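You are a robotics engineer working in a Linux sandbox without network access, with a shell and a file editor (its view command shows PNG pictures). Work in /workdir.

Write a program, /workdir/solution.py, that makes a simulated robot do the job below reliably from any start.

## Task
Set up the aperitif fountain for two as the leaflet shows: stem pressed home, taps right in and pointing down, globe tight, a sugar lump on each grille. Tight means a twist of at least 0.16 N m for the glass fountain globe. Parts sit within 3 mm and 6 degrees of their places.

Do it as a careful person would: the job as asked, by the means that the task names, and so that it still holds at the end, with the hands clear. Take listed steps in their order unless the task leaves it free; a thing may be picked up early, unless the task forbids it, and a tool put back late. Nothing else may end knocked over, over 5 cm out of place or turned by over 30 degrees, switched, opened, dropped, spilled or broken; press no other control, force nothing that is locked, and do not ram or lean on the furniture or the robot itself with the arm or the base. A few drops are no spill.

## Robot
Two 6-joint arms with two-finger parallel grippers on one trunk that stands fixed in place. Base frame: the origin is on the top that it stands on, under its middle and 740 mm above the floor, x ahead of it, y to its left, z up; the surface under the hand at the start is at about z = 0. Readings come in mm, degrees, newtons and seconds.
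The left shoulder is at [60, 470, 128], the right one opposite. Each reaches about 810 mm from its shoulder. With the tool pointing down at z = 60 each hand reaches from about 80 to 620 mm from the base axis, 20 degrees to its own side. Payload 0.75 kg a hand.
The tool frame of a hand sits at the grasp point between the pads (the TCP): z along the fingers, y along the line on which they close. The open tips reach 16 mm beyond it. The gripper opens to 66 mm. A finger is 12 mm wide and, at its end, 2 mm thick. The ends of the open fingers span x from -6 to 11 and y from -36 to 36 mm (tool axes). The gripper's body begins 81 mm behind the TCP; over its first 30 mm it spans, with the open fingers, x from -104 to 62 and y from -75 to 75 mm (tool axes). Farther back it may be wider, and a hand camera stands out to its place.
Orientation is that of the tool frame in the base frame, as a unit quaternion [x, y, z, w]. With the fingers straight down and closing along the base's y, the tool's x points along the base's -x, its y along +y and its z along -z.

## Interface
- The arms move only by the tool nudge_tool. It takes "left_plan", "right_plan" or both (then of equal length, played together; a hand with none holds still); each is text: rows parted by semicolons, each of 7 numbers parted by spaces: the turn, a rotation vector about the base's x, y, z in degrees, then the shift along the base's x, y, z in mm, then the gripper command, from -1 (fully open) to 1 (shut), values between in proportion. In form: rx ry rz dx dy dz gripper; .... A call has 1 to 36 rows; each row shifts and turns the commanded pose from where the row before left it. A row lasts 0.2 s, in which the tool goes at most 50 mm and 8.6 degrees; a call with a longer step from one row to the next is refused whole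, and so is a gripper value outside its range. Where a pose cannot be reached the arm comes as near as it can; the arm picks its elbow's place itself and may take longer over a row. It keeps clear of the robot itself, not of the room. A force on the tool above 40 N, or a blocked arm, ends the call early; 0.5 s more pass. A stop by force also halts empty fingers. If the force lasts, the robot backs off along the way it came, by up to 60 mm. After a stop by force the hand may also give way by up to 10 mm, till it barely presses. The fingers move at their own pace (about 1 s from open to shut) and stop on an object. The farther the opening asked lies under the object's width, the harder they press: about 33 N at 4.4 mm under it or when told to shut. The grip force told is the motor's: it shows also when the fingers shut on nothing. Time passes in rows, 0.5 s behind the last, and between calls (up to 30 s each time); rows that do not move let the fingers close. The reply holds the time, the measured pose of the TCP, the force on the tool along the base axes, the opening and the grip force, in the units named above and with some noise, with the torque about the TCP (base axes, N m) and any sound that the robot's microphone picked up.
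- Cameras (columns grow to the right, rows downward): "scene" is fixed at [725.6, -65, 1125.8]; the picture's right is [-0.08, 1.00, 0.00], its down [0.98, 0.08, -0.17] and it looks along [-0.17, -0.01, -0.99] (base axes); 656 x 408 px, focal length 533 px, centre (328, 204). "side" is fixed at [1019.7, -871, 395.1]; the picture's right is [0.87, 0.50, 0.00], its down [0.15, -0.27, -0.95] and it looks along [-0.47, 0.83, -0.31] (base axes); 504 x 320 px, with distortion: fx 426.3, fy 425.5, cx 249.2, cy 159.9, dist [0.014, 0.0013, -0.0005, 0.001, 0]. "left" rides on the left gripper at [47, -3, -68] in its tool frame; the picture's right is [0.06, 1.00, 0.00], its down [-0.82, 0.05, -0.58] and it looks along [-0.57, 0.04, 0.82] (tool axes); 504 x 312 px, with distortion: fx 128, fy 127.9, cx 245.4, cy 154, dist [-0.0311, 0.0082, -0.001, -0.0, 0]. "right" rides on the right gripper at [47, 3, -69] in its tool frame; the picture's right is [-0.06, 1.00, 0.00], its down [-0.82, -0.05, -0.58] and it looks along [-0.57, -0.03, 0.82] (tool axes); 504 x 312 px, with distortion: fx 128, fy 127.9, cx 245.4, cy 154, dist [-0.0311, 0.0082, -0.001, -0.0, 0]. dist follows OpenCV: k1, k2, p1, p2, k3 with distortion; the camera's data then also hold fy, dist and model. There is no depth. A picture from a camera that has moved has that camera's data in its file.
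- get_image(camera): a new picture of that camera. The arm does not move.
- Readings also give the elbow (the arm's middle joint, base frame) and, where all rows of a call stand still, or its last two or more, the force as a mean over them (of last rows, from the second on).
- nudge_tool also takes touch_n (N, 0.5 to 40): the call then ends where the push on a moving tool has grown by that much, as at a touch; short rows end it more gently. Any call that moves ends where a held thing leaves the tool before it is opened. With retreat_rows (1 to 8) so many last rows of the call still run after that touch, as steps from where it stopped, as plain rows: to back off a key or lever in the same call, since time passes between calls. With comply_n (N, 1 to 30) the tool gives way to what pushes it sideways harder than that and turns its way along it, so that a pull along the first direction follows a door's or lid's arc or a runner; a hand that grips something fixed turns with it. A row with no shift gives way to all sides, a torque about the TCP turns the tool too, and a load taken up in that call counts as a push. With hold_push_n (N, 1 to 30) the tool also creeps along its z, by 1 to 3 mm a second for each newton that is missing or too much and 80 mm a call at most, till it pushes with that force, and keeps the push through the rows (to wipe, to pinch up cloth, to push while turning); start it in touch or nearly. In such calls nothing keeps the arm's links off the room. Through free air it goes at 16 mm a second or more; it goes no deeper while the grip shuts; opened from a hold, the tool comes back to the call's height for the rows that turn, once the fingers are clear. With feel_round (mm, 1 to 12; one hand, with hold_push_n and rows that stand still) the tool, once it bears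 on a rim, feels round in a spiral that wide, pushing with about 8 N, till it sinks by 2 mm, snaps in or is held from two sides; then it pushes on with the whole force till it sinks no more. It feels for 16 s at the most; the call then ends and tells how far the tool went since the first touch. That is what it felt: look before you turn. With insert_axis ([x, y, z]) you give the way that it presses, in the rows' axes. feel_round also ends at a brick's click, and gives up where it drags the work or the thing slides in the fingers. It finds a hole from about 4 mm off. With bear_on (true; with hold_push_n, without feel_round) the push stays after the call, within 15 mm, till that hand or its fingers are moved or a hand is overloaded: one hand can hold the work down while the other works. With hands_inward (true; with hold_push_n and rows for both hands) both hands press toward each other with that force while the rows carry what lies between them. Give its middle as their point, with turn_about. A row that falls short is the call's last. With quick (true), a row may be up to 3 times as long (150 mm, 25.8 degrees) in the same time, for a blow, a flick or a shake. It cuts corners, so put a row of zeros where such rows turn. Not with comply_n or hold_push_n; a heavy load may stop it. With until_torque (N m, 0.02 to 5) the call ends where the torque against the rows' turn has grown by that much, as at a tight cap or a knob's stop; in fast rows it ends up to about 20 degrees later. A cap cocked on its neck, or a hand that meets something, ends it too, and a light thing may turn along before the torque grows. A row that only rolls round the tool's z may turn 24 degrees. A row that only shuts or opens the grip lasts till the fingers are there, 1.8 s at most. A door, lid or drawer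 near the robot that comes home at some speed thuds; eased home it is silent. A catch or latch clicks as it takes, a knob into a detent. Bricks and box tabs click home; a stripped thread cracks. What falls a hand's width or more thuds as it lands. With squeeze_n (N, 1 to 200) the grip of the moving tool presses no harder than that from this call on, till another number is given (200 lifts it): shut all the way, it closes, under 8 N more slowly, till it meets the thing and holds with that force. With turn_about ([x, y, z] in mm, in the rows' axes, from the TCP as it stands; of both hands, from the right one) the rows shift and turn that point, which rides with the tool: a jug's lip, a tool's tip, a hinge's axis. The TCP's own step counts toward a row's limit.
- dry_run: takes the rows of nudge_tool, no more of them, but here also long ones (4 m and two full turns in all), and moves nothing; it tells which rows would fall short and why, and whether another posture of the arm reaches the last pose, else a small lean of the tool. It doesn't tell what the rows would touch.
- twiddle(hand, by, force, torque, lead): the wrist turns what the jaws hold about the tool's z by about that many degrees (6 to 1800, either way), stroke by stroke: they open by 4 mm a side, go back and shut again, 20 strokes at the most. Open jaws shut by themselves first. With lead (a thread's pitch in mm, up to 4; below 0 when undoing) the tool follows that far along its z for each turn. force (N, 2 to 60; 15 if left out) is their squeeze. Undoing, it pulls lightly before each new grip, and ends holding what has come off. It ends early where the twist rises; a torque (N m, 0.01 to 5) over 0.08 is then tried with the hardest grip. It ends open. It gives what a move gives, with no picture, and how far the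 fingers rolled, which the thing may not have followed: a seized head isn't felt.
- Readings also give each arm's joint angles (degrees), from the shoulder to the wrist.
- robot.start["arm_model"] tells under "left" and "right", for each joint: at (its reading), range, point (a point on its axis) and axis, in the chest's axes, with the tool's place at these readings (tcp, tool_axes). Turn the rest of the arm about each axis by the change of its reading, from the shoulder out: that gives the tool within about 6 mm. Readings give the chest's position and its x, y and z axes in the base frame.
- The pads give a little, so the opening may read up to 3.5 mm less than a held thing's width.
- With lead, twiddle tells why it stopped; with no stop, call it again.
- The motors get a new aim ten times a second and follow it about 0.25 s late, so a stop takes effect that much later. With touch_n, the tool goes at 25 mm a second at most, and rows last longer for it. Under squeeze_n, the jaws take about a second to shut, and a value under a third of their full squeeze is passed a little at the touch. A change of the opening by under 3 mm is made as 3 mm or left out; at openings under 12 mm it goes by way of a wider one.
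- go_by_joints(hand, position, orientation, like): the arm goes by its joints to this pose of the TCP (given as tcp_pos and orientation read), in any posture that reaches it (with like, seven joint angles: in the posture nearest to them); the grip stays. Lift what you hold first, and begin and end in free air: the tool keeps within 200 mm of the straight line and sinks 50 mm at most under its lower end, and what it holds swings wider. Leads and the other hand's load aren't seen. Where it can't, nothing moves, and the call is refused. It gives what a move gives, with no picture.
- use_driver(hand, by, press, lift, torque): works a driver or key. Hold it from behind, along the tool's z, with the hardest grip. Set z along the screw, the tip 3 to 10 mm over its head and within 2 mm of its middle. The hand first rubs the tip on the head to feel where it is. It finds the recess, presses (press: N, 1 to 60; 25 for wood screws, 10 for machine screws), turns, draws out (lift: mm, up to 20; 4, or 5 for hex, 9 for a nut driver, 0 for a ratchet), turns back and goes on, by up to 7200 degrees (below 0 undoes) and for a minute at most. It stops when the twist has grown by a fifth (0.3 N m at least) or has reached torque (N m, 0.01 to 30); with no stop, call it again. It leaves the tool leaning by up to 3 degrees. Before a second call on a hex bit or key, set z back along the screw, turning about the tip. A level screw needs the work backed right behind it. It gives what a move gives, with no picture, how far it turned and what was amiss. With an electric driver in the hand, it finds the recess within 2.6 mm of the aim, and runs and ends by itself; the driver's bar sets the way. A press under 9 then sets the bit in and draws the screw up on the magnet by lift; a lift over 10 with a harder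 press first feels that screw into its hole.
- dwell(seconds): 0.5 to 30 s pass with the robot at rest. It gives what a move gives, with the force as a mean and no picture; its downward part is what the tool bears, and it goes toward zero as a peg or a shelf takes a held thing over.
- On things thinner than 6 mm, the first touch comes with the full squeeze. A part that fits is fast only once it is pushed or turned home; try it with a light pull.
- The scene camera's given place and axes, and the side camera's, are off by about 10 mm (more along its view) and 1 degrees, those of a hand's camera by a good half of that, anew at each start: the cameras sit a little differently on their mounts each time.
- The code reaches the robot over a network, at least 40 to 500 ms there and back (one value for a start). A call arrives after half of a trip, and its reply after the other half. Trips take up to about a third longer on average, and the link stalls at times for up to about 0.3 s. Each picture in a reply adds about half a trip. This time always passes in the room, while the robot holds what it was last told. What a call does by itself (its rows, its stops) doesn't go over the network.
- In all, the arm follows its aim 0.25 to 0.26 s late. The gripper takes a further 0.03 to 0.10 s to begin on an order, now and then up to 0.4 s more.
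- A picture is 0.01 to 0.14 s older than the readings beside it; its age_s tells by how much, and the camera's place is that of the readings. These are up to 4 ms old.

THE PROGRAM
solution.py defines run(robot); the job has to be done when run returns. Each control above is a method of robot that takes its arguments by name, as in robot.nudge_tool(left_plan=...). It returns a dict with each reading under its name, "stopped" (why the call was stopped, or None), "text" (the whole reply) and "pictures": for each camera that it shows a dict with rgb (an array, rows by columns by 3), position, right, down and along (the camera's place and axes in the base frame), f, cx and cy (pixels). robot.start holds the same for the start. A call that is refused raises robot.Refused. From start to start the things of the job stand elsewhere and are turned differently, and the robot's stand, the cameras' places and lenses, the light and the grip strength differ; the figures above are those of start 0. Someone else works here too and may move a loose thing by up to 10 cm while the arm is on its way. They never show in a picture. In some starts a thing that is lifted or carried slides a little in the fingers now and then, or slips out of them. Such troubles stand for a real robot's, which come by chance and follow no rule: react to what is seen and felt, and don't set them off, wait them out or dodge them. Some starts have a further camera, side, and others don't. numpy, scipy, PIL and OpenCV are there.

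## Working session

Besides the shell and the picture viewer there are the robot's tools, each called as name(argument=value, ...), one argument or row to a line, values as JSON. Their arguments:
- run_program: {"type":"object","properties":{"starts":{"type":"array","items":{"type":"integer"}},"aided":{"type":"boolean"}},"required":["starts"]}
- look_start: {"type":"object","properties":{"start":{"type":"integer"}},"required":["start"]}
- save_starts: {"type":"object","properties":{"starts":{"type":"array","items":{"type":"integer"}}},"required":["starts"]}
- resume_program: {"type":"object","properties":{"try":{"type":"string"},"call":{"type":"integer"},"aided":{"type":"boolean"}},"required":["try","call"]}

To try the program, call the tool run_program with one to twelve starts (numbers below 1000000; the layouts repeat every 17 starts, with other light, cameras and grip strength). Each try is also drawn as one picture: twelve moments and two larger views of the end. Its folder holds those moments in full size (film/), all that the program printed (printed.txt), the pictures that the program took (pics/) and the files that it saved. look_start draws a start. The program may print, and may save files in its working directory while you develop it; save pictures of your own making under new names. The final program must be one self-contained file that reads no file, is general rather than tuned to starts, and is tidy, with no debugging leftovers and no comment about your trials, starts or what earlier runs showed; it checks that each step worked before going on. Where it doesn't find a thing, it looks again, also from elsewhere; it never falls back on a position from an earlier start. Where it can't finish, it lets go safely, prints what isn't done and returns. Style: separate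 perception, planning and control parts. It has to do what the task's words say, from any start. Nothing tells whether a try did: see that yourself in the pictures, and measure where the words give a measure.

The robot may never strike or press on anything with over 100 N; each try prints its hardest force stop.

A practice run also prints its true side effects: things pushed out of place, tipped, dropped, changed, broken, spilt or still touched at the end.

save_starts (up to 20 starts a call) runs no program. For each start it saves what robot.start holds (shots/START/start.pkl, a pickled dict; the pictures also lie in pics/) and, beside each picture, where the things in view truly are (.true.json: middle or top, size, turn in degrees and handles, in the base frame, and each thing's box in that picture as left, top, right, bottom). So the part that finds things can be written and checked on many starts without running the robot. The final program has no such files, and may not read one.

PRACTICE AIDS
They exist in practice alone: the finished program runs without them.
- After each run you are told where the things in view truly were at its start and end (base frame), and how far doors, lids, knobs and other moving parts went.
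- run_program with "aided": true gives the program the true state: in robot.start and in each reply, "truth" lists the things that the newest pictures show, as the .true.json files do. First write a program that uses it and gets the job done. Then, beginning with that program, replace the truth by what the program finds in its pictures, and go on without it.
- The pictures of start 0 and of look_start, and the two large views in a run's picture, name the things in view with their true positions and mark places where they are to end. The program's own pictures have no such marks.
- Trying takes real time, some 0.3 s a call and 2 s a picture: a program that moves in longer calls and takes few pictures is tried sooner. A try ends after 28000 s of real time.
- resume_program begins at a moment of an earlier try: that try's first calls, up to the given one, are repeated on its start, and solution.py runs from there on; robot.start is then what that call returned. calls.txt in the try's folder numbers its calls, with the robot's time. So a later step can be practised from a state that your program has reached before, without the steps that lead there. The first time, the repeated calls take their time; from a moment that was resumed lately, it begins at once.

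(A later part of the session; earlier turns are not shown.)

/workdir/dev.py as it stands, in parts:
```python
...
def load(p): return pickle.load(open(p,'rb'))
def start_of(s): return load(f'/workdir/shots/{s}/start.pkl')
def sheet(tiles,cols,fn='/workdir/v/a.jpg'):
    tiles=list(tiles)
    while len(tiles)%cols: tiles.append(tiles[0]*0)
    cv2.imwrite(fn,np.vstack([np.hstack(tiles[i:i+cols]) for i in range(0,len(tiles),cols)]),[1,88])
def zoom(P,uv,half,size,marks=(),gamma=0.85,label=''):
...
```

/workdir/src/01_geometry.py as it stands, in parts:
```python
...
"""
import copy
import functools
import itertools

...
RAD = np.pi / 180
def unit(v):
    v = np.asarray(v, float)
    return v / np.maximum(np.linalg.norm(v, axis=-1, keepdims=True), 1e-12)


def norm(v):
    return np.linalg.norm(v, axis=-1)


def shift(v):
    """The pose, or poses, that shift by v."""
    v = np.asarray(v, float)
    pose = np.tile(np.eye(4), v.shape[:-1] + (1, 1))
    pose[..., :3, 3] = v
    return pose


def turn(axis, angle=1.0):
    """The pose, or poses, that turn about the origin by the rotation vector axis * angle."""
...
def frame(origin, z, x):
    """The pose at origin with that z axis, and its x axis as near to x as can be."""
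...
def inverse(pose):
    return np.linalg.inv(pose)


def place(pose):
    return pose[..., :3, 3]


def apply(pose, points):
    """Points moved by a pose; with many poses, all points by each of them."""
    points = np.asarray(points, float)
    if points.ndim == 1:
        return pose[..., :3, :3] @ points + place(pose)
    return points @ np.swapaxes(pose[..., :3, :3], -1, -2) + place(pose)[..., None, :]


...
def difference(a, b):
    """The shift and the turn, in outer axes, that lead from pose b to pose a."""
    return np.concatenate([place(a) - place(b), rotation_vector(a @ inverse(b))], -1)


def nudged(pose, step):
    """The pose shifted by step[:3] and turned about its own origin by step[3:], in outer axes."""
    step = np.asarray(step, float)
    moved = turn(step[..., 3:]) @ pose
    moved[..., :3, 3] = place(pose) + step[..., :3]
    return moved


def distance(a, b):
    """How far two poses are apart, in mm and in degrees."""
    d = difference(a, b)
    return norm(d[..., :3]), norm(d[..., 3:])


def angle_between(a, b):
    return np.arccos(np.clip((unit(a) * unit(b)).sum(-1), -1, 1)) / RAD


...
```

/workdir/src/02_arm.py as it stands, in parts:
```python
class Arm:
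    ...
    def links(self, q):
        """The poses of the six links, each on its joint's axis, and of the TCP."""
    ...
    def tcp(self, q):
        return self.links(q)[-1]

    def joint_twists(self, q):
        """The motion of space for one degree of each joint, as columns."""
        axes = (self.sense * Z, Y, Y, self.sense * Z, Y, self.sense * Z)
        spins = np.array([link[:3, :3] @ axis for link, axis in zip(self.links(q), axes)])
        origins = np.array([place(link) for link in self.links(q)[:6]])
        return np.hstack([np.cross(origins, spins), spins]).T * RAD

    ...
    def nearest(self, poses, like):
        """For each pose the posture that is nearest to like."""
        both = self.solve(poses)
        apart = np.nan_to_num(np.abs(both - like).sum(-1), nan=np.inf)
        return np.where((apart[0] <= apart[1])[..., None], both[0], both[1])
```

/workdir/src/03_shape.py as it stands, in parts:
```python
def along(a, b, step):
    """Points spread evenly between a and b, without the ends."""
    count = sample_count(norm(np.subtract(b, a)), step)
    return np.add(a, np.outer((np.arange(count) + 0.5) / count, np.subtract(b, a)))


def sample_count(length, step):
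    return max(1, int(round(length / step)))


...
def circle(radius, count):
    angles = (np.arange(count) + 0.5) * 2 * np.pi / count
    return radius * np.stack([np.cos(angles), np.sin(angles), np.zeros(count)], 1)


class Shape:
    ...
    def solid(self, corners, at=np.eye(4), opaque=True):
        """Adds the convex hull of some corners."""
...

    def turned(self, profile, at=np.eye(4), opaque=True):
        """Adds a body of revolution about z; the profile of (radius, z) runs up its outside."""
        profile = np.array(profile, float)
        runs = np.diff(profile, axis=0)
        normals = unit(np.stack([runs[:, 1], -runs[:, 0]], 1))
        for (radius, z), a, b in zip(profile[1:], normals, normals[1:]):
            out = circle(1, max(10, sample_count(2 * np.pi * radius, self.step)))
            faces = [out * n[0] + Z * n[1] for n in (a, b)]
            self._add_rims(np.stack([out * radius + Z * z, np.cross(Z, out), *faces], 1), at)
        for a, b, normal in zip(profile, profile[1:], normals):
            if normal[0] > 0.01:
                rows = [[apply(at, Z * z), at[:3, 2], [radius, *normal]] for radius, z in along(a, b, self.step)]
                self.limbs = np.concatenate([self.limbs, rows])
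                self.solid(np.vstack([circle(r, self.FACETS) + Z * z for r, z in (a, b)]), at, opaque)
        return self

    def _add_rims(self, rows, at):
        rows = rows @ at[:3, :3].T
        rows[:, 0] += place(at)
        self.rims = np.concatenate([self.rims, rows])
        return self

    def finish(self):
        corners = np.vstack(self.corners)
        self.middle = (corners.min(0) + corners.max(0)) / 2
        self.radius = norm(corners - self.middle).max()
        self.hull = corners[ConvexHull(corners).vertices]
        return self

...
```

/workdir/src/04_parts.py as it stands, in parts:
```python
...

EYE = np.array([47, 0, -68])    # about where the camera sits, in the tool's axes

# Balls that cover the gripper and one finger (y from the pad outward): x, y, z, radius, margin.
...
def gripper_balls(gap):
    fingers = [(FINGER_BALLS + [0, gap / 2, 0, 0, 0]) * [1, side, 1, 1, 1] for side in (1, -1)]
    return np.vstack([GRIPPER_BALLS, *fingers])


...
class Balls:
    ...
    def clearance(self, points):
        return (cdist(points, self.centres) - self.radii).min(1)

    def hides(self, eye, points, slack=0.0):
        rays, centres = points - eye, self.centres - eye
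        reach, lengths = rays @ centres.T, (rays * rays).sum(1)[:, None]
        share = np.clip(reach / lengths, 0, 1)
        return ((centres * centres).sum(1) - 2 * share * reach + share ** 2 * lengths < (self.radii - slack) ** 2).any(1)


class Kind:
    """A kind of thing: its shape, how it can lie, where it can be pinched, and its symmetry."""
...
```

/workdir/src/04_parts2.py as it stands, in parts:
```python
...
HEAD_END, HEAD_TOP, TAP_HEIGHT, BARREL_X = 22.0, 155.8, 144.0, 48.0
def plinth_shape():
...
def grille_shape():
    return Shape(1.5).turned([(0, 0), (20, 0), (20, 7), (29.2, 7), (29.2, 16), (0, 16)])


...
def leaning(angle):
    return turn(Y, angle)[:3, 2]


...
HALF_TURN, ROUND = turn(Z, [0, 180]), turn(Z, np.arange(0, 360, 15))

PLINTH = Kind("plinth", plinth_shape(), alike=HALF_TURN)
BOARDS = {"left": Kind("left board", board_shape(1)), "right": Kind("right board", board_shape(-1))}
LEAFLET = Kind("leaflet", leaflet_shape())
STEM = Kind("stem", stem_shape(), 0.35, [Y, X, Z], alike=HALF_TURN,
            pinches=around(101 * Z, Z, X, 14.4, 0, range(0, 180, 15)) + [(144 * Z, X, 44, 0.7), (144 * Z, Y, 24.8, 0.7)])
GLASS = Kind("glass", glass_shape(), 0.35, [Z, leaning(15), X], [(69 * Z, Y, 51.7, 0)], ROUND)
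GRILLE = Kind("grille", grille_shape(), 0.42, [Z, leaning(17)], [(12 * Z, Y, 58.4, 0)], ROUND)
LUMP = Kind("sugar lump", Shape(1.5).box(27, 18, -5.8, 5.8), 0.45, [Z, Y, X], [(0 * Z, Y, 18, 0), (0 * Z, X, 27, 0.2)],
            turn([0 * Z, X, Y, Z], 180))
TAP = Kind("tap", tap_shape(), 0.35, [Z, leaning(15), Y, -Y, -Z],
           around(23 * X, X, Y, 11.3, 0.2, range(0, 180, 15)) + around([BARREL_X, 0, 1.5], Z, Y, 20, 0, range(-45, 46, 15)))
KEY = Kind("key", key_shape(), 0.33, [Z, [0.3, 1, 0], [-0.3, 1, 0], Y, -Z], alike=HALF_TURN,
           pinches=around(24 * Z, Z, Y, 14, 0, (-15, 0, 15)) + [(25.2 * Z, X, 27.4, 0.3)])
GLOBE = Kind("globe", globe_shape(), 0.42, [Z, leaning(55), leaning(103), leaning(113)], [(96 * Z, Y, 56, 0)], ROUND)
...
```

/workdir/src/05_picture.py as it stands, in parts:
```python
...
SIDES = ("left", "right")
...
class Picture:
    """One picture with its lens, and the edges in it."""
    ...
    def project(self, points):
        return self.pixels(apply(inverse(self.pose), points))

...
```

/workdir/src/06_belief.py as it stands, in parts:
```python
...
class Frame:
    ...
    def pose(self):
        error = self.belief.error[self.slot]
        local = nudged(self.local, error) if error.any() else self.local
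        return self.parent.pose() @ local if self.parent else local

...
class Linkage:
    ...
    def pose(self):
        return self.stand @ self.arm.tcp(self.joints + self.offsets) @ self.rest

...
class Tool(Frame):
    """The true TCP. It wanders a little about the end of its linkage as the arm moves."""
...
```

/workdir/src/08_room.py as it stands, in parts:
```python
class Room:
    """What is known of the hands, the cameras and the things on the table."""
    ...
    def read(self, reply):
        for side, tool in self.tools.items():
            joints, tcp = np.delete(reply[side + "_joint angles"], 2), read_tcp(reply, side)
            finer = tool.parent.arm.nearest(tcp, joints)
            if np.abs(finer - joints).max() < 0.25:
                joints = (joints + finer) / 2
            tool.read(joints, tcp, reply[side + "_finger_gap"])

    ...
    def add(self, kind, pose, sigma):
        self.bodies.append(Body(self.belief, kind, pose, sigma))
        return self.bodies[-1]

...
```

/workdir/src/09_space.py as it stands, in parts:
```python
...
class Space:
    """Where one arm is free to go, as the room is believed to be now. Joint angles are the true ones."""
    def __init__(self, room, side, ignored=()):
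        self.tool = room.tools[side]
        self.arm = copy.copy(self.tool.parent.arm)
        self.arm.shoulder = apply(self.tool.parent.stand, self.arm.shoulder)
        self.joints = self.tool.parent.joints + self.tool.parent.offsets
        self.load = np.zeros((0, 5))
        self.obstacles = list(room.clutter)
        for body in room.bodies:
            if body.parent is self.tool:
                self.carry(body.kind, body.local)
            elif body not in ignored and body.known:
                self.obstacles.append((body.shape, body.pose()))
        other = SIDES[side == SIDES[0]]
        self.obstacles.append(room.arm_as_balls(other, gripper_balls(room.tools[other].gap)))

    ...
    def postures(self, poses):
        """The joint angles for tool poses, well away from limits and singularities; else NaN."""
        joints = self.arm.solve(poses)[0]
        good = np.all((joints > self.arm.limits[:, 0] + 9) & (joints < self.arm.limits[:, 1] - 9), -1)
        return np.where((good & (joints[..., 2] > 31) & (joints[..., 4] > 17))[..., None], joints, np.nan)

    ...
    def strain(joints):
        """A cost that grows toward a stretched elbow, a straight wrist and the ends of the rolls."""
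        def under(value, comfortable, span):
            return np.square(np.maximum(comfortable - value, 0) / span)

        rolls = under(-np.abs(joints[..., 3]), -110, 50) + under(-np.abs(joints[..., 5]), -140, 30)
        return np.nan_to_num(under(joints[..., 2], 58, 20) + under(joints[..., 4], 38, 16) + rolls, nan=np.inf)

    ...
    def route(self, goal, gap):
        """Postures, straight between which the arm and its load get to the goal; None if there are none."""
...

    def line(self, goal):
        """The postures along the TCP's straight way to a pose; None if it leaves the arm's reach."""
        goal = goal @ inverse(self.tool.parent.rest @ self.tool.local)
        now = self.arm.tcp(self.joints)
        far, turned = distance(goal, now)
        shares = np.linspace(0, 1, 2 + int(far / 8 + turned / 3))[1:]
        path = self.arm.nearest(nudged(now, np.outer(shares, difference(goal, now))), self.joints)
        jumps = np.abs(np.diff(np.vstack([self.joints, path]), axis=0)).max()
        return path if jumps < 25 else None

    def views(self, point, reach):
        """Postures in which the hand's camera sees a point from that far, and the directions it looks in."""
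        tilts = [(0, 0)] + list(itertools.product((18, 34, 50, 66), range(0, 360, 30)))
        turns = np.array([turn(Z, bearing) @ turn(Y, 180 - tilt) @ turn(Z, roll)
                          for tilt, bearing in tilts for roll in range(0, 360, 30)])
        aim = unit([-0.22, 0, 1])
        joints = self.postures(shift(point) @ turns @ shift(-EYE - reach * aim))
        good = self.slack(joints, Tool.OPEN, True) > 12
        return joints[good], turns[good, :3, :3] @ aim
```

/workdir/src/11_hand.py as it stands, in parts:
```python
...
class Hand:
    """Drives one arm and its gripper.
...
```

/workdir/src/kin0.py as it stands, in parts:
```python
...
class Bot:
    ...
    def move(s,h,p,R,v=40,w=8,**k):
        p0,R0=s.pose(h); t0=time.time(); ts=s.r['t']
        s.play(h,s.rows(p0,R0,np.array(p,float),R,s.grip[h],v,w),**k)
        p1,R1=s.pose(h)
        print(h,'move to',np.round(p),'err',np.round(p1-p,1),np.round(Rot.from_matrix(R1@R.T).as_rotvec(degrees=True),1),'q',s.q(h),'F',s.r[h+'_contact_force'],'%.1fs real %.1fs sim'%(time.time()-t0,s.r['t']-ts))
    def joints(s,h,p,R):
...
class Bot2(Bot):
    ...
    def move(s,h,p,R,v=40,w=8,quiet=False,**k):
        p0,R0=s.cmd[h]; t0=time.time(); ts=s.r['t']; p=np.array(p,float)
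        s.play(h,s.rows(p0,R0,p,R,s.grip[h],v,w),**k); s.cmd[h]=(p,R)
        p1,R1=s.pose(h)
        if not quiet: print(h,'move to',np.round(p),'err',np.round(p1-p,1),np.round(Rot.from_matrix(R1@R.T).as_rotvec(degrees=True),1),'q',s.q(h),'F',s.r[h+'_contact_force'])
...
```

```bash
cd /workdir && cat > src/10_grasp.py <<'EOF'


PAD_X = 2.0         # the middle of the pads along the tool's x
BACK_OFF = 38.0     # how far behind a grip the open hand begins and ends


def opening_for(width):
    return min(width + 15, Tool.OPEN)


@functools.cache
def grips(kind):
    """The ways to take a thing: TCP poses in its axes, the widths held, the pinches' middles, and costs."""
    turns = (turn(Z, [0, 180])[:, None] @ turn(Y, np.arange(0, 360, 10))).reshape(-1, 4, 4)
    found = []
    for (middle, axis, width, cost), depth in itertools.product(kind.pinches, (3, 7, 11)):
        poses = frame(middle, axis, Z if abs(axis[2]) < 0.7 else X) @ turn(X, 90) @ turns @ shift([-PAD_X, 0, -depth])
        for gap, back, needed in ((width + 3.5, 0, 0), *((opening_for(width), back, 1.5) for back in (0, 10, 22))):
            balls = gripper_balls(gap)
            room = kind.shape.clearance(apply(poses @ shift(-back * Z), balls[:, :3])) - balls[:, 3]
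            poses = poses[np.all(room > needed + (balls[:, 4] > 2) * 3, 1)]
        found.extend((pose, width, middle, cost + (depth - 3) ** 2 / 130) for pose in poses)
    return [np.array(column) for column in zip(*found)]


class Stop:
    """Tool poses at which a thing might be taken or left, each with the ways to and from it."""

    def __init__(self, space, poses, way, watched=None):
        """poses has a row for each grip; way is the thing's shift to or from there, watched a point to keep in view."""
        self.space = space
        self.joints = space.postures(np.stack([poses, poses @ shift(-BACK_OFF * Z), shift(way) @ poses]))
        self.costs = np.max(space.strain(self.joints) * np.array([1, 0.7, 0.7])[:, None, None], 0)
        if watched is not None:
            aside = angle_between(apply(inverse(poses), watched) - EYE, GAZE)
            self.costs += np.clip((aside - 36) / 10, 0, 1.5)

    def best(self, row, width):
        """The cost and the column of the best pose in a row that keeps clear of everything."""
        columns = np.flatnonzero(self.costs[row] < np.inf)
        there, behind, under_way = self.joints[:, row, columns]
        opened = self.space.slack(np.stack([there, (2 * there + behind) / 3, behind]), opening_for(width)).min(0)
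        slack = np.minimum(opened, self.space.slack(under_way, width))
        costs = np.where(slack > 0, self.costs[row, columns] + np.square(np.maximum(7 - slack, 0) / 6), np.inf)
        return costs.min(), columns[costs.argmin()]


@dataclasses.dataclass
class Transfer:
    """How one hand takes a thing, in one of its alike poses, to a goal."""
    cost: float
    side: str = None
    grip: np.ndarray = None
    width: float = None
    middle: np.ndarray = None
    alike: np.ndarray = None
    goal: np.ndarray = None


def plan_transfer(space, kind, pose, goals, way, watched=None, limit=np.inf):
    """The best way for one arm to take a thing from its pose to one of some goals that it nears from way."""
    poses, widths, middles, costs = grips(kind)
    take = Stop(space, pose @ kind.alike @ poses[:, None], 45 * Z)
    leave = Stop(space, goals @ poses[:, None], way, watched)
    least = costs + take.costs.min(1) + leave.costs.min(1)
    best = Transfer(limit)
    for row in np.argsort(least):
        if least[row] >= best.cost - 0.15:
            break
        taking, variant = take.best(row, widths[row])
        if costs[row] + taking + leave.costs[row].min() < best.cost:
            leaving, goal = leave.best(row, widths[row])
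            if costs[row] + taking + leaving < best.cost:
                best = Transfer(costs[row] + taking + leaving, space.side, poses[row], widths[row], middles[row],
                                kind.alike[variant], goals[goal])
    return best
EOF
python3 - <<'EOF'
p='/workdir/src/01_geometry.py'; s=open(p).read()
s=s.replace("import copy\n","import copy\nimport dataclasses\n"); open(p,'w').write(s)
p='/workdir/src/04_parts.py'; s=open(p).read()
s=s.replace("EYE = np.array([47, 0, -68])    # about where the camera sits, in the tool's axes\n","EYE, GAZE = np.array([47, 0, -68]), unit([-0.57, 0, 0.82])    # about where the camera sits and looks, in tool axes\n"); open(p,'w').write(s)
p='/workdir/src/09_space.py'; s=open(p).read()
s=s.replace("        self.tool = room.tools[side]\n","        self.side, self.tool = side, room.tools[side]\n"); open(p,'w').write(s)
EOF
cat > t3.py <<'EOF'
exec(open('/workdir/dev.py').read())
t=time.time()
for k in (STEM,GLASS,GRILLE,LUMP,TAP,KEY,GLOBE): print(k.name,len(grips(k)[0]),round(time.time()-t,2))
st=start_of(3)
def make_room(px,py,yaw):
    room=Room(st)
    for s in SIDES: room.tools[s].read(Hand.PARKED,room.tools[s].parent.arm.tcp(Hand.PARKED),66)
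    pl=room.add(PLINTH,shift([px,py,0])@turn(Z,yaw),np.zeros(6))
    room.add(LEAFLET,shift([185+96,0,0]),np.zeros(6))
    return room,pl
def rest(kind,up,xy,yaw):
    u=inverse(frame(np.zeros(3),up,X if abs(unit(up)[0])<0.7 else Z))@shift(-kind.shape.middle)
    return shift([*xy,8-apply(u,kind.shape.hull)[:,2].min()])@turn(Z,yaw)@u
def evaluate(px,py,yaw):
    room,pl=make_room(px,py,yaw); P=pl.pose(); S=P@shift(20*Z); out={}
    def go(kind,goal,way,ups):
        res=[]
        for up in ups:
            r=[]
            for s,sg in (('left',1),('right',-1)):
                sp=Space(room,s)
                r.append(min(plan_transfer(sp,kind,rest(kind,up,(470,350*sg),a),goal@kind.alike,way,place(goal)).cost for a in ((0,90,180,270) if kind is TAP or up is not Z else (0,90))))
            res.append(r)
        out.setdefault(kind.name,[]).append(res)
    go(STEM,S,30*Z,[Y]); room.add(STEM,S,np.zeros(6))
    for kind,f,way,ups in ((GLASS,lambda e:P@e@shift([70,0,19.5]),20*Z,[Z,X]),(GRILLE,lambda e:P@e@shift([70,0,94.5]),15*Z,[Z]),(LUMP,lambda e:P@e@shift([70,0,110.3]),15*Z,[Z,Y]),
        (TAP,lambda e:S@e@shift([22,0,144]),None,[Z,Y]),(KEY,lambda e:S@e@shift([70,0,141]),25*Z,[Z,Y])):
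        for e in HALF_TURN: go(kind,f(e),way if way is not None else 28*f(e)[:3,0],ups)
        for e in HALF_TURN: room.add(kind,f(e),np.zeros(6))
    go(GLOBE,S@shift(HEAD_TOP*Z),20*Z,[Z,leaning(55),leaning(108)])
    return out
if __name__=='__main__':
  for a in eval(sys.argv[1]):
    t=time.time(); o=evaluate(*a); print(a,round(time.time()-t))
    for k,v in o.items(): print('   %-10s'%k,' | '.join('  '.join('%4.1f/%4.1f'%tuple(r) for r in res) for res in v))
EOF
python3 t3.py "[(447,36,-12),(503,-35,3),(546,57,6),(545,4,45),(472,-13,94)]"
```

```text
stem 1206 0.57
glass 136 0.59
grille 216 0.6
sugar lump 432 0.62
tap 2531 1.02
key 772 1.09
globe 90 1.1
(447, 36, -12) 15
   stem        0.0/ 0.0
   glass       0.1/ 0.0   0.0/ 0.0 |  0.0/ 0.2   0.0/ 0.2
   grille      2.6/ 0.9 |  0.0/ 0.1
   sugar lump  inf/ inf   inf/ inf |  inf/ inf   inf/ inf
   tap         0.3/ 0.2   0.4/ inf |  0.0/ 0.2   inf/ 0.4
   key         0.5/ 0.3   0.5/ 0.5 |  0.4/ 0.4   0.5/ 0.5
   globe       0.0/ 0.1   0.0/ 0.0   0.0/ 0.0
(503, -35, 3) 13
   stem        0.0/ 0.0
   glass       0.6/ 0.6   0.5/ 0.4 |  0.1/ 0.0   0.0/ 0.0
   grille      inf/ 3.5 |  0.1/ 0.0
   sugar lump  inf/ inf   inf/ inf |  inf/ inf   inf/ inf
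   tap         1.2/ 0.4   0.4/ inf |  0.0/ 0.0   inf/ 0.3
   key         inf/ 1.0   1.1/ 0.7 |  0.3/ 0.3   0.5/ 0.5
   globe       0.2/ 0.1   0.0/ 0.0   0.0/ 0.0
(546, 57, 6) 11
   stem        0.0/ 0.0
   glass       0.6/ inf   0.4/ inf |  0.0/ 0.0   0.0/ 0.0
   grille      3.4/ inf |  0.0/ 0.1
   sugar lump  inf/ inf   inf/ inf |  inf/ inf   inf/ inf
   tap         0.5/ inf   0.4/ inf |  0.0/ 0.1   inf/ 0.3
   key         1.9/ inf   0.7/ inf |  0.3/ 0.8   0.5/ 0.5
   globe       0.1/ 0.7   0.0/ 0.6   0.0/ 0.6
(545, 4, 45) 7
   stem        0.2/ 0.3
   glass       0.0/ inf   0.0/ inf |  0.2/ 0.0   0.2/ 0.0
   grille      0.2/ inf |  0.3/ 0.0
   sugar lump  inf/ inf   inf/ inf |  inf/ inf   inf/ inf
   tap         0.2/ inf   0.4/ inf |  0.2/ 0.0   inf/ 0.4
   key         0.4/ inf   0.5/ inf |  0.4/ 0.4   0.5/ inf
   globe       0.1/ 0.1   0.0/ 0.0   0.0/ 0.0
(472, -13, 94) 24
   stem        0.2/ 0.2
   glass       0.0/ inf   0.0/ inf |  inf/ 0.0   inf/ 0.0
   grille      0.0/ inf |  inf/ 0.0
   sugar lump  inf/ inf   inf/ inf |  inf/ inf   inf/ inf
   tap         0.0/ 0.6   0.7/ 1.1 |  1.6/ 0.0   inf/ inf
   key         0.3/ 0.9   0.5/ inf |  1.4/ 0.4   inf/ 0.5
   globe       0.0/ 0.1   0.1/ 0.0   0.1/ 0.0
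```

```bash
cd /workdir && cat > t4.py <<'EOF'
exec(open('/workdir/dev.py').read())
tiles=[]
for run in ('011_start3','011_start5'):
    log,_=load(f'runs/{run}/log.pkl')
    for e in log:
        if e['tag']==sys.argv[1]:
            P=Picture(e['cam'],e['pic']); P.pose=e['pose']; c=np.array(e['thing']['centre'],float)
            tiles.append(zoom(P,P.project(c),float(sys.argv[2])*128/norm(c-place(P.pose)),400))
sheet(tiles[:int(sys.argv[3])],3)
EOF
python3 t4.py grille 40 9
```

```text
(no output)
```

View /workdir/v/a.jpg

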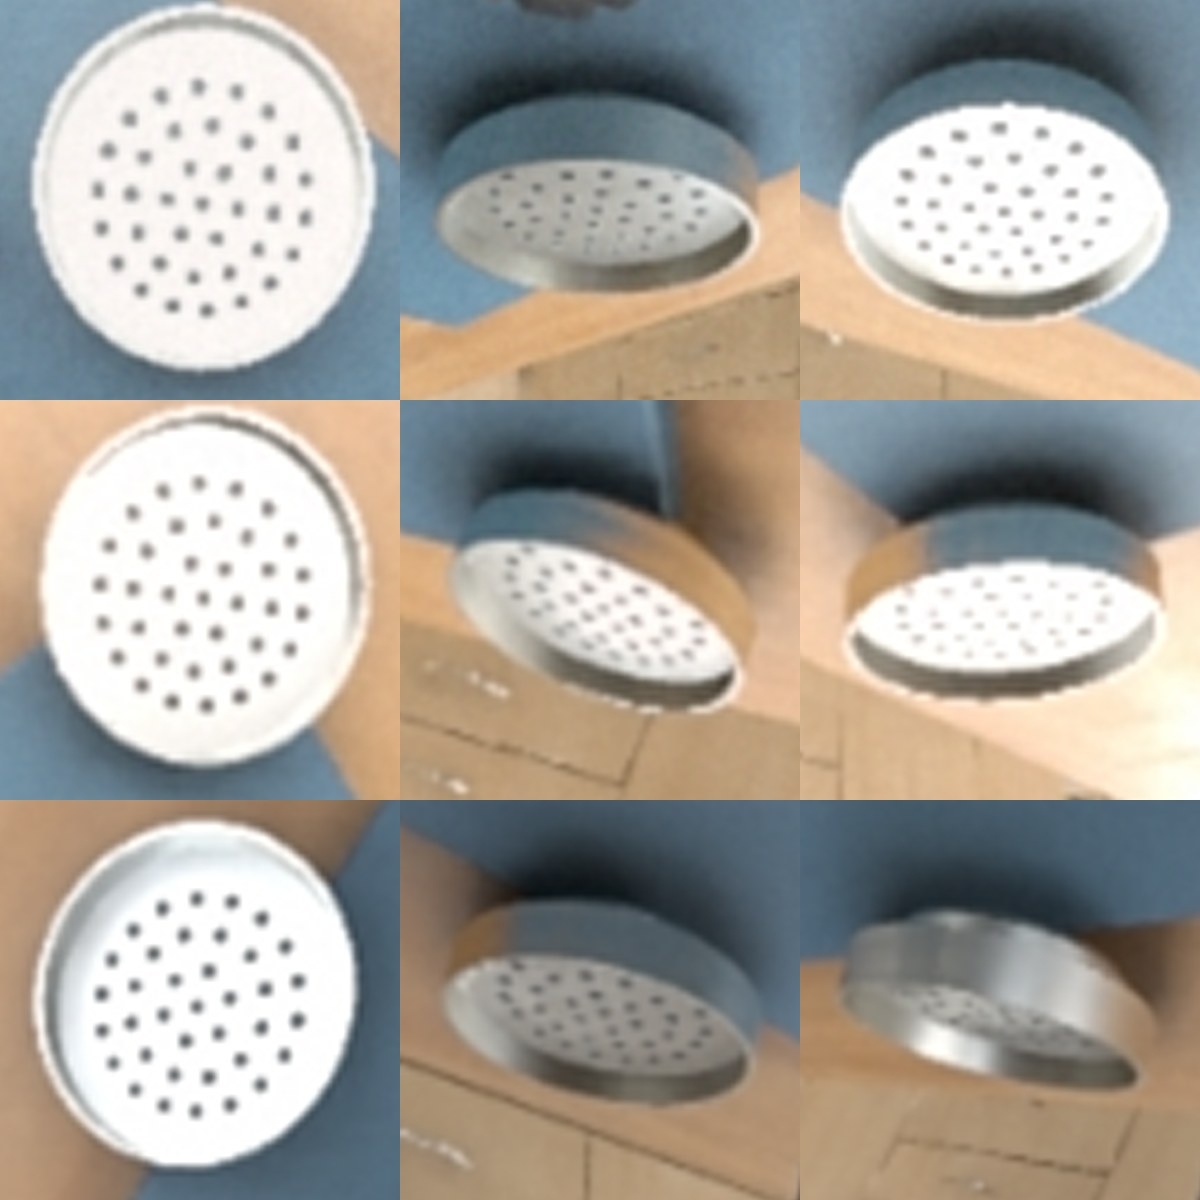

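```bash
cd /workdir && python3 - <<'EOF'
p='/workdir/src/03_shape.py'; s=open(p).read()
old=s[s.index('    def turned(self'):s.index('    def _add_rims')]
new='''    def turned(self, profile, at=np.eye(4), opaque=True):
        """Adds a body of revolution about z; the profile of (radius, z) runs up its outside."""
        for a, b in zip(profile, profile[1:]):
            if b[1] > a[1]:
                self.solid(np.vstack([circle(r, self.FACETS) + Z * z for r, z in (a, b)]), at, opaque)
        return self._add_surface(np.array(profile, float), at)

    def tube(self, inner, outer, low, high):
        """Adds a round wall about z."""
        spokes = circle(1, self.FACETS) * 1.02
        for pair in zip(spokes, np.roll(spokes, 1, 0)):
            self.solid([spoke * r + Z * z for spoke in pair for r in (inner, outer) for z in (low, high)], opaque=False)
        return self._add_surface(np.array([(outer, low), (outer, high), (inner, high)]), np.eye(4))

    def _add_surface(self, profile, at):
        runs = np.diff(profile, axis=0)
        normals = unit(np.stack([runs[:, 1], -runs[:, 0]], 1))
        for (radius, z), a, b in zip(profile[1:], normals, normals[1:]):
            out = circle(1, max(10, sample_count(2 * np.pi * radius, self.step)))
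            faces = [out * n[0] + Z * n[1] for n in (a, b)]
            self._add_rims(np.stack([out * radius + Z * z, np.cross(Z, out), *faces], 1), at)
        for a, b, normal in zip(profile, profile[1:], normals):
            if normal[0] > 0.01:
                rows = [[apply(at, Z * z), at[:3, 2], [radius, *normal]] for radius, z in along(a, b, self.step)]
                self.limbs = np.concatenate([self.limbs, rows])
        return self

'''
s=s.replace(old,new); open(p,'w').write(s)
p='/workdir/src/04_parts2.py'; s=open(p).read()
s=s.replace("(29.2, 7), (29.2, 16), (0, 16)])","(29.2, 7), (29.2, 10)]).tube(27.8, 29.2, 10, 16)"); open(p,'w').write(s)
p='/workdir/src/10_grasp.py'; s=open(p).read()
s=s.replace('''def opening_for(width):
    return min(width + 15, Tool.OPEN)
''','''def opening_for(width, taking=True):
    return min(width + (15 if taking else 8), Tool.OPEN)
''')
s=s.replace("        self.space = space\n","        self.space, self.taking = space, watched is None\n")
s=s.replace("behind]), opening_for(width)).min(0)","behind]), opening_for(width, self.taking)).min(0)")
open(p,'w').write(s)
EOF
python3 t3.py "[(447,36,-12),(503,-35,3),(546,57,6),(545,4,45),(472,-13,94),(546,-11,-28),(534,-16,10)]" | grep -v "stem\|globe\|glass"
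```

```text
grille 84 0.67
sugar lump 432 0.69
tap 2531 1.08
key 772 1.19
(447, 36, -12) 18
   grille      2.6/ 0.9 |  0.1/ 0.2
   sugar lump  inf/ inf   inf/ inf |  2.1/ inf   inf/ inf
   tap         0.4/ 0.2   0.4/ inf |  0.0/ 0.2   inf/ 0.4
   key         1.3/ 0.3   0.5/ 0.5 |  0.3/ 0.4   0.5/ 0.5
(503, -35, 3) 12
   grille      inf/ 3.5 |  0.3/ 0.0
   sugar lump  inf/ inf   inf/ inf |  inf/ inf   inf/ inf
   tap         1.2/ 0.5   0.4/ inf |  0.0/ 0.0   inf/ 0.3
   key         inf/ 1.5   1.2/ 0.8 |  0.3/ 0.3   0.5/ 0.5
(546, 57, 6) 11
   grille      3.4/ inf |  0.0/ 0.2
   sugar lump  inf/ inf   inf/ inf |  inf/ inf   inf/ inf
   tap         0.6/ inf   0.4/ inf |  0.0/ 0.1   inf/ 0.3
   key         2.3/ inf   0.7/ inf |  0.3/ 0.9   0.5/ 0.5
(545, 4, 45) 6
   grille      0.3/ inf |  0.4/ 0.0
   sugar lump  inf/ inf   inf/ inf |  inf/ inf   inf/ inf
   tap         0.2/ inf   0.4/ inf |  0.2/ 0.0   inf/ 0.4
   key         0.4/ inf   0.5/ inf |  0.4/ 1.3   0.5/ inf
(472, -13, 94) 22
   grille      0.0/ inf |  inf/ 0.0
   sugar lump  inf/ inf   inf/ inf |  inf/ inf   inf/ inf
   tap         0.0/ 0.6   0.7/ 1.1 |  1.8/ 0.0   inf/ inf
   key         0.3/ 1.5   0.5/ inf |  1.8/ 0.4   inf/ 0.5
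(546, -11, -28) 14
   grille      inf/ 1.5 |  0.0/ 0.1
   sugar lump  inf/ inf   inf/ inf |  inf/ inf   inf/ inf
   tap         inf/ 0.5   inf/ inf |  0.0/ 0.2   inf/ 0.5
   key         inf/ 0.4   inf/ 0.5 |  1.2/ 0.4   1.3/ 0.5
(534, -16, 10) 17
   grille      inf/ inf |  0.1/ 0.0
   sugar lump  inf/ inf   inf/ inf |  inf/ inf   inf/ inf
   tap         1.3/ 1.7   0.4/ inf |  0.1/ 0.0   inf/ 0.3
   key         inf/ inf   0.8/ inf |  0.3/ 0.3   0.5/ 0.5
```

```bash
cd /workdir && python3 - <<'EOF'
p='/workdir/src/04_parts2.py'; s=open(p).read()
s=s.replace("[(0 * Z, Y, 18, 0), (0 * Z, X, 27, 0.2)]","[(3.5 * Z, Y, 18, 0), (3.5 * Z, X, 27, 0.2)]")
s=s.replace('PLINTH = Kind("plinth", plinth_shape(), alike=HALF_TURN)','PLINTH = Kind("plinth", plinth_shape(), pinches=[(32 * Z, X, 33.8, 0), (32 * Z, Y, 27.4, 0)])')
open(p,'w').write(s)
EOF
python3 t3.py "[(447,36,-12),(450,-35,3),(480,-35,3),(503,-35,3),(450,57,6),(490,57,6),(490,4,45),(472,-13,94),(480,-11,-28),(460,-16,10)]" | grep -v "stem\|globe\|glass\|tap\|key"
```

```text
grille 84 0.63
sugar lump 432 0.64
(447, 36, -12) 18
   grille      2.6/ 0.9 |  0.1/ 0.2
   sugar lump  2.2/ 1.6   2.0/ 1.6 |  0.9/ 1.6   1.6/ 1.6
(450, -35, 3) 18
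   grille      2.5/ 2.5 |  0.1/ 0.2
   sugar lump  2.0/ 1.6   1.8/ 1.6 |  1.6/ 0.9   1.6/ 1.6
(480, -35, 3) 17
   grille      3.1/ 2.6 |  0.0/ 0.0
   sugar lump  inf/ 2.3   2.5/ 1.9 |  1.6/ 1.0   1.6/ 1.6
(503, -35, 3) 16
   grille      inf/ 3.5 |  0.3/ 0.0
   sugar lump  inf/ inf   inf/ 2.9 |  1.6/ 1.0   1.6/ 1.6
(450, 57, 6) 22
   grille      0.3/ inf |  0.1/ 0.0
   sugar lump  1.6/ inf   1.6/ inf |  0.9/ 1.6   1.6/ 1.6
(490, 57, 6) 14
   grille      1.5/ inf |  0.0/ 0.0
   sugar lump  1.6/ inf   1.6/ inf |  1.0/ 1.6   1.6/ 1.6
(490, 4, 45) 10
   grille      0.0/ inf |  0.4/ 0.0
   sugar lump  3.1/ inf   3.1/ inf |  2.2/ 1.1   2.2/ inf
(472, -13, 94) 20
   grille      0.0/ inf |  inf/ 0.0
   sugar lump  1.0/ inf   1.6/ inf |  inf/ 1.0   inf/ 1.6
(480, -11, -28) 14
   grille      inf/ 0.3 |  0.0/ 0.0
   sugar lump  inf/ 1.6   inf/ 1.6 |  1.0/ 2.3   1.6/ 2.3
(460, -16, 10) 17
   grille      1.2/ 3.1 |  0.1/ 0.1
   sugar lump  1.6/ inf   1.6/ 2.5 |  1.6/ 1.0   1.6/ 1.6
```

```bash
cd /workdir && python3 - <<'EOF'
p='/workdir/src/09_space.py'; s=open(p).read()
i=s.index('    def line(self, goal):'); j=s.index('    def views(self')
s=s[:i]+s[j:]
s+='''

def plan_view(room, side, point, reach, earlier=(), keep_off=12, but=None):
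    """The best posture to see a point from, and its line of sight, which differs from earlier ones."""
    space = Space(room, side)
    blockers = room.blockers(side, but)
    best = (np.inf, None, None)
    for more in range(0, 150, 30):
        if more / 25 > best[0]:
            break
        joints, sights = space.views(point, reach + more, keep_off)
        costs = space.strain(joints) + norm(joints - space.joints) / 200 + more / 25
        for line in earlier:
            costs += 6 * np.square(sights @ unit(line)) ** 2
        if not len(earlier):
            costs += angle_between(sights, -Z) / 25
        for i in np.argsort(costs)[:25]:
            eye, near = point - sights[i] * (reach + more), point - sights[i] * 22
            hidden = any(shape.hides(apply(inverse(at), eye), apply(inverse(at), near[None]))[0] for shape, at in blockers)
            best = min(best, (costs[i] + 5 * hidden, joints[i], sights[i]), key=lambda view: view[0])
    return best[1:]
'''
s=s.replace("def views(self, point, reach):","def views(self, point, reach, keep_off):").replace("good = self.slack(joints, Tool.OPEN, True) > 12","good = self.slack(joints, Tool.OPEN, True) > keep_off")
s=s.replace("(18, 34, 50, 66)","(18, 34, 50, 66, 80)")
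open(p,'w').write(s)
EOF
cat > src/11_hand.py <<'EOF'


# ======================================================================================
# Control
# ======================================================================================

class Trouble(Exception):
    """A step did not go as planned."""


class Hand:
    """Drives one arm and its gripper.

    Friction gives each joint some play: the command has to lead by a certain angle before the joint
    follows. That lead is known roughly for either direction and is learned from every free move.
    The joints are springs, so a further lead makes the hand push.
    """

    PARKED = np.array([0, -20, 100, 0, 90, 0.0])
    STIFFNESS = np.array([130, 265, 227, 25, 37, 20]) * RAD * 1000   # N mm for each degree

    def __init__(self, robot, room, side):
        self.robot, self.room, self.side = robot, room, side
        self.tool = room.tools[side]
        self.linkage = self.tool.parent
        self.arm = self.linkage.arm
        self.command = self.linkage.joints
        self.opening = Tool.OPEN
        self.learned = np.zeros((2, 6))
        self.weight = 0.0                               # of what it carries, in N
        self.push = np.zeros(3)                         # the force that it is to exert ...
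        self.push_point = np.zeros(3)                   # ... at this point in the tool's axes
        self.reply = robot.start

    def levers(self, joints, point):
        """How a point in the tool's axes moves with each joint, in mm for a radian, as columns."""
        motions = self.arm.joint_twists(joints) / RAD
        return motions[:3] + np.cross(motions[3:].T, apply(self.arm.tcp(joints), point)).T

    def leads(self, joints):
        """The leads at which the joints begin to move down and up, as two rows."""
        forearm, wrist, tcp = (self.levers(joints, p)[2] / 1000 for p in (
            apply(inverse(self.arm.tcp(joints)), place(self.arm.links(joints)[2])), -Z * self.arm.tool, np.zeros(3)))
        sag = forearm * [0, 1.2, 0, 0, 0, 0] + wrist * [0, 1.3, 0.3, 0, 0, 0] + tcp * [0, 1.0, 0.6, 2.7, 1.0, 0]
        play = np.array([0.18, 0.75, 0.48, 0.3, 0.3, 0.25]) + np.abs(sag) * [0, 0.3, 0.3, 0, 0, 0]
        load = self.push @ self.levers(joints, self.push_point) + self.weight * tcp * 1000
        return sag + load / self.STIFFNESS + np.outer([-1, 1], play) + self.learned

    def note(self, reply):
        self.reply = reply
        self.room.read(reply)

    def park_directly(self):
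        """Lets the robot itself bring the arm out of the way, which also tells its exact command."""
        pose = self.arm.tcp(self.PARKED)
        self.note(self.robot.go_by_joints(
            hand=self.side, position=place(pose).tolist(), like=np.insert(self.PARKED, 2, 0).tolist(),
            orientation=Rotation.from_matrix(pose[:3, :3]).as_quat().tolist()))
        self.command = self.linkage.joints if self.reply["stopped"] else self.PARKED

    def send(self, commands, **options):
        """Plays joint commands, one a row. Gives the reason if the robot stopped early."""
        commands = np.vstack([self.command, commands])
        poses = self.arm.tcp(commands)
        far, turned = distance(poses[1:], poses[:-1])
        parts = 1 + np.maximum(far / 46, turned / 8).astype(int)
        commands = np.vstack([np.linspace(a, b, n + 1)[1:] for a, b, n in zip(commands, commands[1:], parts)])
        grip = 1 - 2 * self.opening / Tool.OPEN
        for first in range(0, len(commands), 36):
            poses = self.arm.tcp(np.vstack([self.command, commands[first:first + 36]]))
            rows = np.roll(difference(poses[1:], poses[:-1]), 3, 1)
            plan = "; ".join(" ".join(f"{value:.4f}" for value in (*row, grip)) for row in rows)
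            self.note(self.robot.nudge_tool(**{self.side + "_plan": plan}, **options))
            if self.reply["stopped"]:
                self.command = self.linkage.joints
                return self.reply["stopped"]
            self.command = commands[first:first + 36][-1]
        return None

    def follow(self, path, speed, free=True, **options):
        """Moves the true joints along a path at that many mm a row, easing in and out."""
        start = self.linkage.joints
        path = np.vstack([start, np.asarray(path) - self.linkage.offsets])
        poses = self.arm.tcp(path)
        lengths = np.maximum(distance(poses[1:], poses[:-1])[0], norm(np.diff(path, axis=0) * [9, 9, 7, 5, 5, 4]))
        marks = np.concatenate([[0], np.cumsum(lengths + 1e-6)])
        count = 1 + int(marks[-1] / speed + 0.7)
        paces = np.minimum(1, np.minimum(np.arange(count) + 1, count - np.arange(count)) / 2.5)
        targets = np.stack([np.interp(np.cumsum(paces) / paces.sum() * marks[-1], marks, q) for q in path.T], 1)
        down, up = self.leads(start)
        lean = np.clip((self.command - start - down) / np.maximum(up - down, 0.1), 0, 1)
        commands, run = [], np.zeros(6)
        for target, step in zip(targets, np.diff(np.vstack([start, targets]), axis=0)):
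            lean = np.clip(lean + step / 0.06, 0, 1)
            run = np.where(run * step > 0, run + step, step)
            down, up = self.leads(target)
            commands.append(target + down + lean * (up - down))
        stopped = self.send(commands, **options)
        if free and not stopped:
            self._learn(run)
        return stopped

    def _learn(self, run):
        """Moves the leads of the direction in which each joint last ran toward the present ones."""
        joints = self.linkage.joints
        surplus = self.command - joints - self.leads(joints)
        for row, sense in enumerate((-1, 1)):
            ran = (sense * run > 0.4) | (sense * surplus[row] > 0)
            self.learned[row] += np.where(ran, np.clip(surplus[row], -0.8, 0.8) * [0.5, 0.7, 0.45, 0.3, 0.3, 0.3], 0)

    def postures(self, poses):
        """The true joint angles that bring the true TCP to each of some poses in turn."""
        like = self.linkage.joints + self.linkage.offsets
        path = self.arm.nearest(inverse(self.linkage.stand) @ poses @ inverse(self.linkage.rest @ self.tool.local), like)
        if not np.abs(np.diff(np.vstack([like, path]), axis=0)).max() < 25:
            raise Trouble(f"the {self.side} hand cannot reach that far")
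        return path

    def glide(self, goal, speed=12, **options):
        """Moves the TCP straight to a pose."""
        now = self.tool.pose()
        far, turned = distance(goal, now)
        shares = np.linspace(0, 1, 2 + int(far / 8 + turned / 3))[1:]
        return self.follow(self.postures(nudged(now, np.outer(shares, difference(goal, now)))), speed, **options)

    def travel(self, goal, speed=40):
        """Goes round all that is in the way to a pose of the TCP, or to a posture."""
        space = Space(self.room, self.side)
        posture = goal if goal.ndim == 1 else space.postures(goal)
        path = None if np.isnan(posture[0]) else space.route(posture, max(self.tool.gap, self.opening))
        if path is None:
            raise Trouble(f"the {self.side} hand finds no way")
        if self.follow(path, speed):
            raise Trouble(f"the {self.side} arm was stopped on its way")

    def settle(self, goal, tolerance, point=np.zeros(3), weights=np.eye(3), tries=4):
        """Corrects the pose till a point in the tool's axes misses by less than the tolerance."""
        for _ in range(tries):
            if norm(weights @ (apply(goal, point) - apply(self.tool.pose(), point))) < tolerance:
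                return
            if self.glide(goal, 6):
                raise Trouble(f"the {self.side} hand met something")

    def relax(self):
        """Stops pushing and stays where it is."""
        self.push = np.zeros(3)
        easy = self.linkage.joints + self.leads(self.linkage.joints).mean(0)
        self.send([(self.command + easy) / 2, easy])

    def set_jaws(self, opening, squeeze=200):
        self.opening = opening
        self.send([self.command], squeeze_n=squeeze)
        for _ in range(3):
            if opening < 1 and self.reply[self.side + "_gripper_force"] > 1 or abs(self.tool.gap - opening) < 2.5:
                break
            self.send([self.command] * 2)
EOF
cat runs/011_start3/calls.txt | head -8; cat runs/011_start3/printed.txt | head; ls runs/011_start3 | head -20; grep -h "force" runs/006*/printed.txt | head -20; ls runs
```

```text
1 1.8 s go_by_joints
2 3.5 s go_by_joints
3 3.6 s get_image
4 4.3 s get_image
5 4.8 s get_image
6 8.9 s nudge_tool
7 9.1 s get_image
8 14.5 s nudge_tool
left True [ 0.21 -0.94 10.02 -0.26 -0.27  0.26]
right True [ 4.44 -2.58 -6.24  0.57 -0.11  0.12]
[('plinth', np.float64(0.6991164421536453)), ('board', np.float64(0.7290141241533423)), ('board', np.float64(0.6951593091793999))]
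offsets [ -0.48   0.11   0.13   1.77  -3.67  -3.4  -11.63   2.9    2.28]
offsets [ 0.85  0.31 -0.12 -3.38 -0.54  3.46 -1.87  5.92  1.49]
calls.txt
film
film.png
log.pkl
pics
printed.txt
solution.py
002_start0
003_start16
004_start3
005_start16
006_start16
007_start0
008_start2
009_start3
010_start2
011_start3
011_start5
```

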